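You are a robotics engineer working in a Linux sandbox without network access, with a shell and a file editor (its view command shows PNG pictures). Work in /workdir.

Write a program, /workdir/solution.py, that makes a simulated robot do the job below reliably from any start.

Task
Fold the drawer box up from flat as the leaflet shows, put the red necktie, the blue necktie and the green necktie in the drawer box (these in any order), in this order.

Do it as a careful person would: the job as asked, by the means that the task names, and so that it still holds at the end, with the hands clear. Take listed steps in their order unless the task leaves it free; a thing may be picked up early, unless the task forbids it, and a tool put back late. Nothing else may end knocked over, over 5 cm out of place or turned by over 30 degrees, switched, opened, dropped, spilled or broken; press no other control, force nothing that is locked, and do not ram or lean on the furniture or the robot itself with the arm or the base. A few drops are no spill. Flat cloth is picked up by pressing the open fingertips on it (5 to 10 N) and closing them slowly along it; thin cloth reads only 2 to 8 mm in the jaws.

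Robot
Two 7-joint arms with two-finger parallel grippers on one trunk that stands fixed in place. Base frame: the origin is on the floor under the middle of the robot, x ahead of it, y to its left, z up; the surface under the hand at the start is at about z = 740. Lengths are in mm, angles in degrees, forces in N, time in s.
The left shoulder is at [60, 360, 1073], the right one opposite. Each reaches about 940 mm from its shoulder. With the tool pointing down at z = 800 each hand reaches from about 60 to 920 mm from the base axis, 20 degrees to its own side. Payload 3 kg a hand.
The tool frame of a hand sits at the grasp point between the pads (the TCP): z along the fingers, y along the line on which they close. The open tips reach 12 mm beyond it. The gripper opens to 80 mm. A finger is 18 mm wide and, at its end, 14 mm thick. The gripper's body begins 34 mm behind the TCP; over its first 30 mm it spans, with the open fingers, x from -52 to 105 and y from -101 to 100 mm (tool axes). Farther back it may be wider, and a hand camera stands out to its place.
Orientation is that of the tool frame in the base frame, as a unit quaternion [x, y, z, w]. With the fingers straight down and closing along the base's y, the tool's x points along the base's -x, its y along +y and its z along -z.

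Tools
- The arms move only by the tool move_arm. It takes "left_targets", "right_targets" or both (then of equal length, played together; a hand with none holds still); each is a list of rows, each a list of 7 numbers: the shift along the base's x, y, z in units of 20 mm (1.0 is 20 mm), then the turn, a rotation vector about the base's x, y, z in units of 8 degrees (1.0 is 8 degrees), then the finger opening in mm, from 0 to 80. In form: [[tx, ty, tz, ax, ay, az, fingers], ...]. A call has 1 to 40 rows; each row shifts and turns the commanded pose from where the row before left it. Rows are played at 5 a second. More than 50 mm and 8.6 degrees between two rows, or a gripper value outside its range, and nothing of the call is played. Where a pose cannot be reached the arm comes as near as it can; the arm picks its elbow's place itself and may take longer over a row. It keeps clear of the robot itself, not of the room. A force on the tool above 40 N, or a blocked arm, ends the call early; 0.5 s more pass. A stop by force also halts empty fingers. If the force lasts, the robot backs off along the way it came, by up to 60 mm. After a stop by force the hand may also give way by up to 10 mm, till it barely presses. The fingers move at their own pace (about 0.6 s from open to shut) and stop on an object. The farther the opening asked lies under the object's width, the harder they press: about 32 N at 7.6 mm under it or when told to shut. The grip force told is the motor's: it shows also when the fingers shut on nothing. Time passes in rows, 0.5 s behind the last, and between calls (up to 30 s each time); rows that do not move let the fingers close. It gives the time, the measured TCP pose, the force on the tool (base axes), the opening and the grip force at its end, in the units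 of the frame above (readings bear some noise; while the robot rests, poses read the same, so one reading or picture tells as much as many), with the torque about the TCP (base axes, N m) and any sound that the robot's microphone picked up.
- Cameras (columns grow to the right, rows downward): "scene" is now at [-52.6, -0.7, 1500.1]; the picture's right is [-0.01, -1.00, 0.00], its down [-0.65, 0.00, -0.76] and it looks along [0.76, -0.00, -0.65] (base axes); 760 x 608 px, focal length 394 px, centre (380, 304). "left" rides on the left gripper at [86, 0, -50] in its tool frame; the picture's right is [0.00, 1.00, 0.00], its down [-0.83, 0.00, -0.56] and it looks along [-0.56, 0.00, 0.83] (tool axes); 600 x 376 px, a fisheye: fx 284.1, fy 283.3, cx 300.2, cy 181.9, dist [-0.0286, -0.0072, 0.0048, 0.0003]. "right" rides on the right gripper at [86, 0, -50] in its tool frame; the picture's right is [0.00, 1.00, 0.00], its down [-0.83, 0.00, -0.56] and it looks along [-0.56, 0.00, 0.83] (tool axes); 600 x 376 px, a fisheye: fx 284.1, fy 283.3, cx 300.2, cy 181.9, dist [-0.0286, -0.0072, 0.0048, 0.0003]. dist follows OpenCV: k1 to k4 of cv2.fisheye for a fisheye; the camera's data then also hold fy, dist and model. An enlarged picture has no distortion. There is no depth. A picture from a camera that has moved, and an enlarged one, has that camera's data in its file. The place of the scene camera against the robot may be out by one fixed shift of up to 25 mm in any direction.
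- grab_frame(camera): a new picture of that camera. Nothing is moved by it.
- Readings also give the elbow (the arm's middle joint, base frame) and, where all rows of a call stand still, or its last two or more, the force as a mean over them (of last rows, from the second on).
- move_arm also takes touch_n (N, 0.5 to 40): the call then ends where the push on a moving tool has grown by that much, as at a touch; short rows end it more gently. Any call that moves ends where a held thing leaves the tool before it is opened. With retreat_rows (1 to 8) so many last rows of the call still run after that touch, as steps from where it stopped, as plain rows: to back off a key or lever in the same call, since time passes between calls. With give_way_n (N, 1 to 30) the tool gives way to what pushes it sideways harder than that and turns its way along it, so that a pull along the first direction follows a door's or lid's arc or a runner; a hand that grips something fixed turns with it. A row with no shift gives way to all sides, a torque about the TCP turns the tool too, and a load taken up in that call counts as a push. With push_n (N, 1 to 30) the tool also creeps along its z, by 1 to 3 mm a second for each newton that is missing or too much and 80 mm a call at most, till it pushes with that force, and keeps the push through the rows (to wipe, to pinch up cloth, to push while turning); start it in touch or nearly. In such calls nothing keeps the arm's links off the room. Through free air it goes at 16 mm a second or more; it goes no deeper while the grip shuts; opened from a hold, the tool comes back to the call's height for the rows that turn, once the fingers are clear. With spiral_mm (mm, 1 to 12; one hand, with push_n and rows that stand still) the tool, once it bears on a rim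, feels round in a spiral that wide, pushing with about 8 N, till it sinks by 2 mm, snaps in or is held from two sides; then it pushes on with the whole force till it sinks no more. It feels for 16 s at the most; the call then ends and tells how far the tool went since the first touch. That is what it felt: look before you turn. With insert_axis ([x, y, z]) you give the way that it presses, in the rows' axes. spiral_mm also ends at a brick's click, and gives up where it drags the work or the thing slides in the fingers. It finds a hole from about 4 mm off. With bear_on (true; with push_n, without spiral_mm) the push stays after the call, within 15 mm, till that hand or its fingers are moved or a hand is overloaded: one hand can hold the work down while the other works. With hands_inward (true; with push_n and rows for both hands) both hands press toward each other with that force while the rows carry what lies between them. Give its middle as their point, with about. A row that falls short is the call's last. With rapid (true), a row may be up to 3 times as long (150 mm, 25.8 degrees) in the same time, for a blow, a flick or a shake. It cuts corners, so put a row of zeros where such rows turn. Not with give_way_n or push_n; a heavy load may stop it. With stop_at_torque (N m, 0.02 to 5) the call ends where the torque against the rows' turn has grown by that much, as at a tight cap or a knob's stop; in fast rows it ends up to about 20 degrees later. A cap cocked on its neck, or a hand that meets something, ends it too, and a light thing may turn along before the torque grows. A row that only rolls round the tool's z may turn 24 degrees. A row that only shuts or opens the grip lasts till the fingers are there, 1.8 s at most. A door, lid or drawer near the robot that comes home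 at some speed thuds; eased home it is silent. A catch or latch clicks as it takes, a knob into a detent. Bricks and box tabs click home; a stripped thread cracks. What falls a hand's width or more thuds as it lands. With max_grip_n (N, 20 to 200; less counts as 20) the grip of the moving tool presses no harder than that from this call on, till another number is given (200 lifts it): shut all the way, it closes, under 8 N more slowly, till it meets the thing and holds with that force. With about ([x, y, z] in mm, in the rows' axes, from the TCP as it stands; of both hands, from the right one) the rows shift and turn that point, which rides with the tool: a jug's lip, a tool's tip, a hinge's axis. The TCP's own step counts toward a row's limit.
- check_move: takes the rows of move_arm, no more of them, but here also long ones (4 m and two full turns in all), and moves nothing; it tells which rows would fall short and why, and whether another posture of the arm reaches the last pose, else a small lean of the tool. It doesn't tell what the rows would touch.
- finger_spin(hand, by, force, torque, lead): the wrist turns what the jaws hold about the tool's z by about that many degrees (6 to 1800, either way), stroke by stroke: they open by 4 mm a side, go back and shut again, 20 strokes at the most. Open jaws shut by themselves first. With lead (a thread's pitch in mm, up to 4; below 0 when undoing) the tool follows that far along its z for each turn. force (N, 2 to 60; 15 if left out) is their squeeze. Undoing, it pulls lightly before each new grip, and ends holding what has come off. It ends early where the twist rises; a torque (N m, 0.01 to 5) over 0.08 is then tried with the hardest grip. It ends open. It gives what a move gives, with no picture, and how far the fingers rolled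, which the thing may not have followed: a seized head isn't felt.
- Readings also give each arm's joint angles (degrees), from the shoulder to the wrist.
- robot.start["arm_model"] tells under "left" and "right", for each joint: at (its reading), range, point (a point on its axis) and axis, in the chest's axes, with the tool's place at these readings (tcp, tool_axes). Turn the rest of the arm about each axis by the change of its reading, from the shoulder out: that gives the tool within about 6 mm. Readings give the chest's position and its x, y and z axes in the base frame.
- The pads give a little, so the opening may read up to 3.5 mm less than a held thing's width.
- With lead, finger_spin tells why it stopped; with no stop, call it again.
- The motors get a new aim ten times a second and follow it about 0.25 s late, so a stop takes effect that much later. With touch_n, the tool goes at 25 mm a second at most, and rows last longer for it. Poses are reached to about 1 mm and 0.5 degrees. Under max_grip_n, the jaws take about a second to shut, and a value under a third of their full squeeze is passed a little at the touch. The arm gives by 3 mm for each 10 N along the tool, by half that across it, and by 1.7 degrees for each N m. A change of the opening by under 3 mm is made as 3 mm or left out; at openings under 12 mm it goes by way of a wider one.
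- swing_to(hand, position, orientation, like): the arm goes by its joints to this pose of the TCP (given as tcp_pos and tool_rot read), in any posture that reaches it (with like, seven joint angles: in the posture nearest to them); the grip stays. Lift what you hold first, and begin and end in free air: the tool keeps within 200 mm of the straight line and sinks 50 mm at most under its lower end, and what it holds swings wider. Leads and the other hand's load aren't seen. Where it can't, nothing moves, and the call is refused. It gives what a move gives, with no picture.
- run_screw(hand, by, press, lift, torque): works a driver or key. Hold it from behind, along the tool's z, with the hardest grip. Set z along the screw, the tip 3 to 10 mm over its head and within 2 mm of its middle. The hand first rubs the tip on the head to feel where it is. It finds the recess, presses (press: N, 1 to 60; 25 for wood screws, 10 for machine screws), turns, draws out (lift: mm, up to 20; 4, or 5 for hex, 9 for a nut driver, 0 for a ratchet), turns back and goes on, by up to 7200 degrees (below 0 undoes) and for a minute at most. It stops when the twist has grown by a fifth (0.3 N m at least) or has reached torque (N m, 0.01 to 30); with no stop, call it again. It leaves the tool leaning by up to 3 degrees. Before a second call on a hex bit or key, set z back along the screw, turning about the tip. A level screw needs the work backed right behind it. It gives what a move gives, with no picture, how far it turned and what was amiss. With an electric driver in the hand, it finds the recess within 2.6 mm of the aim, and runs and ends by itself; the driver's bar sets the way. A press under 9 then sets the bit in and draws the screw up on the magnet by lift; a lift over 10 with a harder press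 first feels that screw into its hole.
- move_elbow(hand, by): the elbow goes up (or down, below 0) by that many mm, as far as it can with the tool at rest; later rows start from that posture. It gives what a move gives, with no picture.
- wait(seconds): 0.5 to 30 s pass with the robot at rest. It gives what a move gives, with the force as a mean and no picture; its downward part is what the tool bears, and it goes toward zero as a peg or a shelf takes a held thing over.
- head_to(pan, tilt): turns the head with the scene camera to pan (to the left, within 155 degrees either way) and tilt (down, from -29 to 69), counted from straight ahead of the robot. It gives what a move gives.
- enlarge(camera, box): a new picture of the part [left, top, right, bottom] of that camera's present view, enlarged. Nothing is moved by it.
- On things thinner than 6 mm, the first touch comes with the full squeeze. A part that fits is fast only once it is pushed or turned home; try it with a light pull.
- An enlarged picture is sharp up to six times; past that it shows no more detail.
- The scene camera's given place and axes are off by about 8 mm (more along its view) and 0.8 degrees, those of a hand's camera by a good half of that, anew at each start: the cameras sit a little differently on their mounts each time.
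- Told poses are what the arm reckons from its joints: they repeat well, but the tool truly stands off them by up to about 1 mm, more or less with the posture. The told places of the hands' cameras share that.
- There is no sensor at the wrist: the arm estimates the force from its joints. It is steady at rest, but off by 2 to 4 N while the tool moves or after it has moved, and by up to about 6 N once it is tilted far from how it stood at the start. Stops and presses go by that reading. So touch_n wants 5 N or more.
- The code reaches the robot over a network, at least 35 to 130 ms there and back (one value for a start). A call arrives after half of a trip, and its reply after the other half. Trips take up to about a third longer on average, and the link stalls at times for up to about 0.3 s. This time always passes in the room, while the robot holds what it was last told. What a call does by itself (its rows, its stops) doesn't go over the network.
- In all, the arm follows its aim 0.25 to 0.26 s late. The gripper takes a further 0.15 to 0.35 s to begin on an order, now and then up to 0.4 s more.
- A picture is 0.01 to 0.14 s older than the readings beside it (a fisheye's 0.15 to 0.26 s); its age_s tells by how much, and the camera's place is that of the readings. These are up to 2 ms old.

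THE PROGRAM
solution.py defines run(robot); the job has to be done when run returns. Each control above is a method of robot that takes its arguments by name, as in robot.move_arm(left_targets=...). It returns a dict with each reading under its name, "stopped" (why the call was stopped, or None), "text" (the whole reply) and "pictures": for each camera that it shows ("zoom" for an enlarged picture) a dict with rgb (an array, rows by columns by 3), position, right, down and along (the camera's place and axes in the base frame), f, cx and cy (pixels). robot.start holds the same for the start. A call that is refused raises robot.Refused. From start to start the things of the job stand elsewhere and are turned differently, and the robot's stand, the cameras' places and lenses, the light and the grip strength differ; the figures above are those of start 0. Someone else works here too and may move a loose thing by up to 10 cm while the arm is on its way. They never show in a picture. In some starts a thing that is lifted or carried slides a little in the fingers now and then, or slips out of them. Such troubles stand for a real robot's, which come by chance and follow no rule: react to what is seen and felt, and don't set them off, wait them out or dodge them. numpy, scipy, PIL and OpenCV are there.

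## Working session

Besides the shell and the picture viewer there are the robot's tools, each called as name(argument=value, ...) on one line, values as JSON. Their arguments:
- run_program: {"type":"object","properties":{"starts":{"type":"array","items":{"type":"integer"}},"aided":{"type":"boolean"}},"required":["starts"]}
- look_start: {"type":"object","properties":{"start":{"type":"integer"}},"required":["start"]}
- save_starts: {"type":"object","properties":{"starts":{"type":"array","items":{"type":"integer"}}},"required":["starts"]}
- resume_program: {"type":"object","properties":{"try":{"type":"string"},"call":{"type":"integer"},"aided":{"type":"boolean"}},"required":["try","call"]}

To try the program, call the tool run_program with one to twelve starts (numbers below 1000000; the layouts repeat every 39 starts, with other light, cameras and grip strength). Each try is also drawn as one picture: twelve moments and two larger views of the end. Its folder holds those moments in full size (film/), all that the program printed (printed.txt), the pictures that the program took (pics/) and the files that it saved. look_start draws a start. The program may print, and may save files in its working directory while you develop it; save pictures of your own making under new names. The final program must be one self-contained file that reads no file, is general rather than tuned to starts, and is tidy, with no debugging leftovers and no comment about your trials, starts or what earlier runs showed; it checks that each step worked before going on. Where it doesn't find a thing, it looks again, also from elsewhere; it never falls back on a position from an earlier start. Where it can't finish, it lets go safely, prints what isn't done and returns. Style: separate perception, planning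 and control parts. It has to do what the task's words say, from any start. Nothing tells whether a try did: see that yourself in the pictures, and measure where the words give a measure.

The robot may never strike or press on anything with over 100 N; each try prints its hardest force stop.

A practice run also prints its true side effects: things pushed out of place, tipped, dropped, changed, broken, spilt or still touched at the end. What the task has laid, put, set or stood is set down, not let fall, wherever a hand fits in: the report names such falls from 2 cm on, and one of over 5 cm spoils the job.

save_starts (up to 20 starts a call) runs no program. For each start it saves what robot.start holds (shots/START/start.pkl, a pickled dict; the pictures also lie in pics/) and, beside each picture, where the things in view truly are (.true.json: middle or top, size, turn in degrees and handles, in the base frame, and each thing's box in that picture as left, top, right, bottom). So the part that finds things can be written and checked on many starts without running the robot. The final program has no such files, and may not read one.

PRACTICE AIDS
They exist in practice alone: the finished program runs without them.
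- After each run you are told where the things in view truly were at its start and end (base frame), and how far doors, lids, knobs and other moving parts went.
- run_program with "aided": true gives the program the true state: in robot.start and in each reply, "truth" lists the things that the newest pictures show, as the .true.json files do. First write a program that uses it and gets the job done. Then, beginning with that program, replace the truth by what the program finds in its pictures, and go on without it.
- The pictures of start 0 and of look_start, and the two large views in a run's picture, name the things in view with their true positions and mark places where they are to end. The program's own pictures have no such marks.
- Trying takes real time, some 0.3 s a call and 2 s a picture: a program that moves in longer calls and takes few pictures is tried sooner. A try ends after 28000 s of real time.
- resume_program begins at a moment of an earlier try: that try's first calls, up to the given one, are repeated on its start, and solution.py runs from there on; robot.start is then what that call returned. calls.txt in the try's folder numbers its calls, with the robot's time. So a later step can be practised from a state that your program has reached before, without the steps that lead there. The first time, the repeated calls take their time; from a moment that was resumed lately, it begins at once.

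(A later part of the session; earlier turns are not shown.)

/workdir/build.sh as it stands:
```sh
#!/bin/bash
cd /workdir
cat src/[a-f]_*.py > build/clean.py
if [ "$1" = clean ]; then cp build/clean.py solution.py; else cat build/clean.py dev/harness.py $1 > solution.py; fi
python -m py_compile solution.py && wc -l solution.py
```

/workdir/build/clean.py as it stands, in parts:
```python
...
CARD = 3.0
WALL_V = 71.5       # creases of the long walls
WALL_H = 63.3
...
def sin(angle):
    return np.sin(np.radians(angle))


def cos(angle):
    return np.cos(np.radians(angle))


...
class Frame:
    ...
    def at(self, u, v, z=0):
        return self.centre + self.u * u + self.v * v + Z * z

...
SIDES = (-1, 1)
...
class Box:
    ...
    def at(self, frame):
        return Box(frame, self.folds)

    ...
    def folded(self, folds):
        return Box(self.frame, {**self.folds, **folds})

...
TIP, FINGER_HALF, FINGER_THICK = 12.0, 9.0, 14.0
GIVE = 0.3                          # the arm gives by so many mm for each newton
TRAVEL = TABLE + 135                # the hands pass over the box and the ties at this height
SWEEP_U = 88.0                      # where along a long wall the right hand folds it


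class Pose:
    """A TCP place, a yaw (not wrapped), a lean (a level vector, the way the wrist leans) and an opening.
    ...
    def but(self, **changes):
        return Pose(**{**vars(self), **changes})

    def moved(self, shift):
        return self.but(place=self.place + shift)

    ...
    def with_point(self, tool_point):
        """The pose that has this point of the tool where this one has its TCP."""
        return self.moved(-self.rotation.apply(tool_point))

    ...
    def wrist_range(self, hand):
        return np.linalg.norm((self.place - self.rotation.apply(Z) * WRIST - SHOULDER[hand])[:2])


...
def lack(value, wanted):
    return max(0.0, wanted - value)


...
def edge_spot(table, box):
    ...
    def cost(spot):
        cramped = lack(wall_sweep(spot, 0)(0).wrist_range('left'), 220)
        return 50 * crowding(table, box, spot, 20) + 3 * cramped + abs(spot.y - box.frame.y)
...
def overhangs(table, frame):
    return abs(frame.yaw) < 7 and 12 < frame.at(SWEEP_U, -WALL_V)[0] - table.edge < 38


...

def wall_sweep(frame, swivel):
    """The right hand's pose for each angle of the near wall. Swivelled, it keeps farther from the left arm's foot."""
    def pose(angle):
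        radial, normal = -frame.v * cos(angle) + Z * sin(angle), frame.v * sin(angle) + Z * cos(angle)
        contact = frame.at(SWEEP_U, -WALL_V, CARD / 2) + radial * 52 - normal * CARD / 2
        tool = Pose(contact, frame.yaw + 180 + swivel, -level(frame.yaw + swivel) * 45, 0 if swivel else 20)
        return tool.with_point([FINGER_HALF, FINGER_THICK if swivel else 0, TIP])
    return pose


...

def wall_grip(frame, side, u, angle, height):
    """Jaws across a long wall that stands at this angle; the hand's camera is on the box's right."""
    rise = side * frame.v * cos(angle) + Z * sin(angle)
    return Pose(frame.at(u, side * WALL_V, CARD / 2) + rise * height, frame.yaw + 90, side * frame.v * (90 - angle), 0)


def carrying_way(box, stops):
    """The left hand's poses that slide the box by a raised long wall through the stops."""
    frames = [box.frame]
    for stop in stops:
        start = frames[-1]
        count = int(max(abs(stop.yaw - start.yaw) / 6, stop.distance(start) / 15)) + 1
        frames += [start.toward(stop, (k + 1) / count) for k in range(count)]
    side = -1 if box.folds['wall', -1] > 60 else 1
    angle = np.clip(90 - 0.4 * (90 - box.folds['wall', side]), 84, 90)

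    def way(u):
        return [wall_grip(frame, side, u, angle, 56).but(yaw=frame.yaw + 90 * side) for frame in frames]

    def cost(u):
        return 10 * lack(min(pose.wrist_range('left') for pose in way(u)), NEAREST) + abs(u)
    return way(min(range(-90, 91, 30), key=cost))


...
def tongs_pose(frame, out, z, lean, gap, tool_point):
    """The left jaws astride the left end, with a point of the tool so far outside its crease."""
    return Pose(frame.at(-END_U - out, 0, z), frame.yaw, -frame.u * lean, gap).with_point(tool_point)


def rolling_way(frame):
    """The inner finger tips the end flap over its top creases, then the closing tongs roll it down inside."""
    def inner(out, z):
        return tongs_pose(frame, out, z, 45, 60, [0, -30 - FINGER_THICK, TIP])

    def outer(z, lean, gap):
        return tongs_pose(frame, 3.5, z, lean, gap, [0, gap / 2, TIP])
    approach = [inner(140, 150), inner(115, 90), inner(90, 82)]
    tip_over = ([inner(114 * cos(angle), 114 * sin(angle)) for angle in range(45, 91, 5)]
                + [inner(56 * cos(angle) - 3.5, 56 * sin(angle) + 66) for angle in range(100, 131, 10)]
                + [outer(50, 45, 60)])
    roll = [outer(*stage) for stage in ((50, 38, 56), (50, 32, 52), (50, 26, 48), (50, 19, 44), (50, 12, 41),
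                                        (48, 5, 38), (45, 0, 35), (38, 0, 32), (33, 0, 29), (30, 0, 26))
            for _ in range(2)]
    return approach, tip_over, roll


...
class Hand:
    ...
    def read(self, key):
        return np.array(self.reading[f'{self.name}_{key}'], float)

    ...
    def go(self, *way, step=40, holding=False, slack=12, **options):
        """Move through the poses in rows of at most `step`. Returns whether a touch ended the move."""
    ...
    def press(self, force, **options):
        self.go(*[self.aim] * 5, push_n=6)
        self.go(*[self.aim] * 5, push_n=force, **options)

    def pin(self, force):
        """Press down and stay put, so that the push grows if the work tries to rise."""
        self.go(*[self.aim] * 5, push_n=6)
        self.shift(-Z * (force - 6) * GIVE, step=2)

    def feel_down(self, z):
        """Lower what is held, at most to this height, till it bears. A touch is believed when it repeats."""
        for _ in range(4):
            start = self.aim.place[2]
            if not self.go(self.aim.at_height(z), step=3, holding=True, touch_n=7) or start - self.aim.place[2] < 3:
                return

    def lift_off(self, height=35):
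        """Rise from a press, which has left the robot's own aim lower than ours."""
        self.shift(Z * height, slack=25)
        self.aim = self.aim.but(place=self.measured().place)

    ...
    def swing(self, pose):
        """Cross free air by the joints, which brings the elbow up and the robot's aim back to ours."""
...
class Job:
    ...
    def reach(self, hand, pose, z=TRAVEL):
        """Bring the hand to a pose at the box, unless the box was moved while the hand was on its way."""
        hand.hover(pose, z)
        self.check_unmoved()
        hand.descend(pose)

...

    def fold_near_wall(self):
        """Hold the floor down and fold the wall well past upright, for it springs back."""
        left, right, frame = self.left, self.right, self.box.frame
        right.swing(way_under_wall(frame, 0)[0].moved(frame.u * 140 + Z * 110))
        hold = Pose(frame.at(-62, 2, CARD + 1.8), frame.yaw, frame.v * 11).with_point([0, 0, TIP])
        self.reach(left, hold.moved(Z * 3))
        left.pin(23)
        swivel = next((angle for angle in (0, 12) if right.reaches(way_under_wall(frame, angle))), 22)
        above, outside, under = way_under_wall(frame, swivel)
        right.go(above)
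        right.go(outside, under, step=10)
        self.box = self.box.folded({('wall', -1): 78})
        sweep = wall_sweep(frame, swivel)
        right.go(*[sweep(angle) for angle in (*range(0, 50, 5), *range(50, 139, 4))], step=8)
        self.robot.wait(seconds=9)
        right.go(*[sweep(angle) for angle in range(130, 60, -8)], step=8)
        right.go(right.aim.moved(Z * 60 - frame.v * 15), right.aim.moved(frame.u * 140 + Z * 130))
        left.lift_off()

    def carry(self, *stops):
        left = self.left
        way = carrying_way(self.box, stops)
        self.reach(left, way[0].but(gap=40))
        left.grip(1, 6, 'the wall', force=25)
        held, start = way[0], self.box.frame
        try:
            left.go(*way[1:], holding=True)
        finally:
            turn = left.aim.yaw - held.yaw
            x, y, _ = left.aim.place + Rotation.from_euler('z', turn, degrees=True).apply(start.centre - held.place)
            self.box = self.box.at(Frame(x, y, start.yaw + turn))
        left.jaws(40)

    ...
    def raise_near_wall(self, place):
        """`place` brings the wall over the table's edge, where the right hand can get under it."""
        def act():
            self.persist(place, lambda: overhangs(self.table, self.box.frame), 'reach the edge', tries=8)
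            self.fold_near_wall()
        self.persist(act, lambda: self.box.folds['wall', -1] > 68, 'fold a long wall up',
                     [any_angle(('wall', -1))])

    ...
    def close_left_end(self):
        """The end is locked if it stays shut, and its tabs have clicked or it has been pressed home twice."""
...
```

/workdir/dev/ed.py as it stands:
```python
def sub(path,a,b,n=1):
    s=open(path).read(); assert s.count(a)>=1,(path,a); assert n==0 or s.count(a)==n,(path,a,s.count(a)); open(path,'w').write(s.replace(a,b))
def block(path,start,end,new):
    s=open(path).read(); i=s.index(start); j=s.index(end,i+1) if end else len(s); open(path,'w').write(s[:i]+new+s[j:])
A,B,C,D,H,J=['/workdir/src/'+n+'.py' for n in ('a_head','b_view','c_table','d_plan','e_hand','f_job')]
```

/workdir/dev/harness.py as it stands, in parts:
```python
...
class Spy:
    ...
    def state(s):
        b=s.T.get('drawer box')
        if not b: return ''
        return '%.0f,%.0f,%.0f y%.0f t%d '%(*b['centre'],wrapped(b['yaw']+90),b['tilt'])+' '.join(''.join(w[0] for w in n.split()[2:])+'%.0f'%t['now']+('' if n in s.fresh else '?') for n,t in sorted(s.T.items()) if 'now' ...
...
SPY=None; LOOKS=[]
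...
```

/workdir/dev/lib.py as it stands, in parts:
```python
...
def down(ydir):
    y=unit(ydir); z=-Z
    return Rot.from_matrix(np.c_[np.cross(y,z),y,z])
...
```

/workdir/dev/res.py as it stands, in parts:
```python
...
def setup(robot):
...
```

```bash
cd /workdir; python - <<'E'
exec(open('dev/ed.py').read())
sub(D,"SWEEP_U = 88.0                      # where along a long wall the right hand folds it\n",
      "SWEEP_U = 152.0                     # here the right hand has one finger on a long wall and one clear of the ear\n")
sub(D,"cramped = lack(wall_sweep(spot, 0)(0).wrist_range('left'), 220)","cramped = lack(sweep_pose(spot, 0).wrist_range('left'), 220)")
sub(D,"    return abs(frame.yaw) < 7 and 12 < frame.at(SWEEP_U, -WALL_V)[0] - table.edge < 38\n",
      "    insets = [frame.at(SWEEP_U + side * 50, -WALL_V)[0] - table.edge for side in SIDES]\n    return abs(frame.yaw) < 7 and 10 < min(insets) and max(insets) < 38\n")
block(D,"def wall_sweep(","def wall_grip(",'''def sweep_pose(frame, angle):
    """The right fingertips under the near wall, when it stands at this angle."""
    radial, normal = -frame.v * cos(angle) + Z * sin(angle), frame.v * sin(angle) + Z * cos(angle)
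    contact = frame.at(SWEEP_U, -WALL_V, CARD / 2) + radial * 52 - normal * CARD / 2
    return Pose(contact, frame.yaw + 180, -frame.v * 45).with_point([FINGER_HALF, 0, TIP])


def way_under_wall(frame):
    """From the right, down past the near wall's free edge and in under it."""
    under = sweep_pose(frame, 0).moved(-Z * 17)
    outside = under.moved(-frame.v * 20)
    return [outside.moved(frame.u * 90 + Z * 185), outside.moved(frame.u * 15 + Z * 50), outside, under]


''')
sub(D,'''    side = -1 if box.folds['wall', -1] > 60 else 1
    angle = np.clip(90 - 0.4 * (90 - box.folds['wall', side]), 84, 90)

    def way(u):
        return [wall_grip(frame, side, u, angle, 56).but(yaw=frame.yaw + 90 * side) for frame in frames]
''','''    side = -1 if box.folds['wall', -1] > min(65, box.folds['wall', 1]) else 1
    angle = np.clip(90 - 0.4 * (90 - box.folds['wall', side]), 84, 90)
    height = np.clip(WALL_H * sin(box.folds['wall', side]) - 6, 42, 56)

    def way(u):
        return [wall_grip(frame, side, u, angle, height).but(yaw=frame.yaw + 90 * side) for frame in frames]
''')
block(D,"def rolling_way(","SLOTS =",'''def rolling_way(frame, bent):
    """The inner finger tips the end flap over its top creases, then the closing tongs roll it down inside.

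    A flap that is bent over already is met lower down.
    """
    def inner(out, z):
        return tongs_pose(frame, out, z, 45, 60, [0, -30 - FINGER_THICK, TIP])

    def outer(z, lean, gap):
        return tongs_pose(frame, 3.5, z, lean, gap, [0, gap / 2, TIP])
    approach = [inner(140, 150), inner(115, 90), inner(90, 82)]
    arcs = ([inner(114 * cos(angle), 114 * sin(angle)) for angle in range(45, 91, 5)]
            + [inner(56 * cos(angle) - 3.5, 56 * sin(angle) + 66) for angle in range(100, 131, 10)])
    tip_over = [*([inner(50, 88), outer(36, 45, 60)] if bent else arcs), outer(50, 45, 60)]
    roll = [outer(*stage) for stage in ((50, 38, 60), (48, 31, 56), (46, 24, 56), (43, 17, 52), (40, 10, 52),
                                        (37, 4, 47), (33, 0, 43), (30, 0, 38), (28, 0, 33), (27, 0, 29), (27, 0, 26))
            for _ in range(2)]
    return approach, tip_over, roll


''')
block(J,"    def fold_near_wall(","    def carry(",'''    def fold_near_wall(self):
        """Hold the floor down and fold the wall well past upright, for it springs back."""
        left, right, frame = self.left, self.right, self.box.frame
        aside, above, *under = way_under_wall(frame)
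        right.swing(aside)
        hold = Pose(frame.at(SWEEP_U - 150, 2, CARD + 2.2), frame.yaw, frame.v * 14).with_point([0, 0, TIP])
        self.reach(left, hold.moved(Z * 3))
        left.press(26, bear_on=True)
        right.go(above)
        right.go(*under, step=10)
        self.box = self.box.folded({('wall', -1): 78})
        right.go(*[sweep_pose(frame, angle) for angle in range(0, 145, 4)], step=8)
        self.robot.wait(seconds=9)
        right.go(*[sweep_pose(frame, angle) for angle in range(136, 60, -8)], step=8)
        right.go(right.aim.moved(Z * 25 - frame.v * 15), aside)
        left.lift_off()

''')
sub(J,"self.reach(left, way[0].but(gap=40))","self.reach(left, way[0].but(gap=56))")
sub(J,"lambda: self.box.folds['wall', -1] > 68","lambda: self.box.folds['wall', -1] > 70")
sub(J,"rolling_way(frame)","rolling_way(frame, bent=self.box.folds['roll', -1] > 25)")
block(H,"    def pin(","    def feel_down(","")
sub(D,"GIVE = 0.3                          # the arm gives by so many mm for each newton\n","")
E
grep -n "GIVE" src/*; cat > dev/x3.py <<'E'
def run(robot):
    job=setup(robot); print(SPY.state())
    job.box=job.box.folded({('roll',-1):60,('inner',-1):20})
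    job.close_left_end(); print(SPY.state(),job.left.clicks)
    robot.head_to(pan=140,tilt=0)
E
dev/res.py 050_start16 332 dev/x3.py
```

```text
1428 solution.py
box of call 332 (476.473239628041, 336.93173702060534, -0.5540747476126353)
```

resume_program(try="050_start16", call=332, aided=true)

```text
start 16: the program ran to its end; ended at 797 s after 34 calls; force stops 1, the hardest at 44 N; side effects: none; picture: runs/053_start16/film.png
truly, at the start (base frame, mm): drawer box middle [559.0, 384.0, 741.0], turned -92.0 degrees; necktie middle [582.0, -170.0, 776.0], turned 119.0 degrees; drawer box inside top [563.0, 383.0, 743.0], turned -92.0 degrees; necktie middle [538.0, -90.0, 776.0], turned -171.0 degrees; necktie middle [493.0, -9.0, 776.0], turned -101.0 degrees; necktie board middle [538.0, -90.0, 744.0], turned 29.0 degrees; drawer box front wall middle [456.0, 387.0, 741.0], turned to 0.0 degrees (shut 90.0, open 0.0); drawer box right front ear middle [452.0, 230.0, 741.0], turned to 0.0 degrees (shut 90.0, open 0.0); drawer box right inner wall middle [551.0, 155.0, 741.0], turned to 0.0 degrees (shut 90.0, open 0.0); drawer box left front ear middle [463.0, 544.0, 741.0], turned to 0.0 degrees (shut 90.0, open 0.0); drawer box right outer wall middle [554.0, 224.0, 741.0], turned to 0.0 degrees (shut 90.0, open 0.0); drawer box right wall top middle [553.0, 189.0, 741.0], turned to 0.0 degrees (shut 90.0, open 0.0); drawer box left outer wall middle [565.0, 543.0, 741.0], turned to 0.0 degrees (shut 90.0, open 0.0); drawer box back wall middle [662.0, 380.0, 741.0], turned to 0.0 degrees (shut 90.0, open 0.0); drawer box left wall top middle [566.0, 578.0, 741.0], turned to 0.0 degrees (shut 90.0, open 0.0); drawer box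 right back ear middle [656.0, 223.0, 741.0], turned to 0.0 degrees (shut 90.0, open 0.0)
truly, at the end (base frame, mm): drawer box middle [477.0, 337.0, 741.0], turned 89.0 degrees; necktie middle [582.0, -170.0, 776.0], turned 119.0 degrees; drawer box inside top [473.0, 337.0, 743.0], turned 89.0 degrees; necktie middle [538.0, -90.0, 776.0], turned -171.0 degrees; necktie middle [493.0, -9.0, 776.0], turned -101.0 degrees; drawer box right wall top middle [478.0, 463.0, 804.0], turned to 90.5 degrees (shut 90.0, open 0.0); drawer box right back ear middle [439.0, 463.0, 772.0], turned to 89.6 degrees (shut 90.0, open 0.0); drawer box right outer wall middle [478.0, 466.0, 773.0], turned to 89.6 degrees (shut 90.0, open 0.0); drawer box right inner wall middle [478.0, 459.0, 773.0], turned to 88.9 degrees (shut 90.0, open 0.0); drawer box right front ear middle [517.0, 462.0, 772.0], turned to 89.6 degrees (shut 90.0, open 0.0); drawer box back wall middle [405.0, 338.0, 773.0], turned to 90.0 degrees (shut 90.0, open 0.0); drawer box front wall middle [548.0, 337.0, 773.0], turned to 89.8 degrees (shut 90.0, open 0.0)
truly, parts that move: drawer box front wall turns from 90 (shut) to 0 (open) degrees: 0 at the start, 0 to 89.9 on the way, 89.8 at the end; drawer box right front ear turns from 90 (shut) to 0 (open) degrees: 0 at the start, 0 to 90 on the way, 89.6 at the end; drawer box right inner wall turns from 90 (shut) to 0 (open) degrees: 0 at the start, 0 to 112.6 on the way, 88.9 at the end; drawer box left front ear turns from 90 (shut) to 0 (open) degrees: 0 at the start, 0 to 0 on the way, 0 at the end; drawer box right outer wall turns from 90 (shut) to 0 (open) degrees: 0 at the start, 0 to 90.4 on the way, 89.6 at the end; drawer box right wall top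 turns from 90 (shut) to 0 (open) degrees: 0 at the start, 0 to 99.3 on the way, 90.5 at the end; drawer box left outer wall turns from 90 (shut) to 0 (open) degrees: 0 at the start, 0 to 89.6 on the way, 89.6 at the end; drawer box back wall turns from 90 (shut) to 0 (open) degrees: 0 at the start, 0 to 90.3 on the way, 90 at the end
478,338,741 y-180 t0 bw90 fw90 rbe87 rfe87 riw18 row51 rwt56
477,337,741 y179 t0 bw90 fw90 lbe90? liw89? low90? lwt90? rbe90 rfe90 riw89 row90 rwt90 2
```

```bash
cd /workdir; ./build.sh
```

```text
1409 solution.py
```

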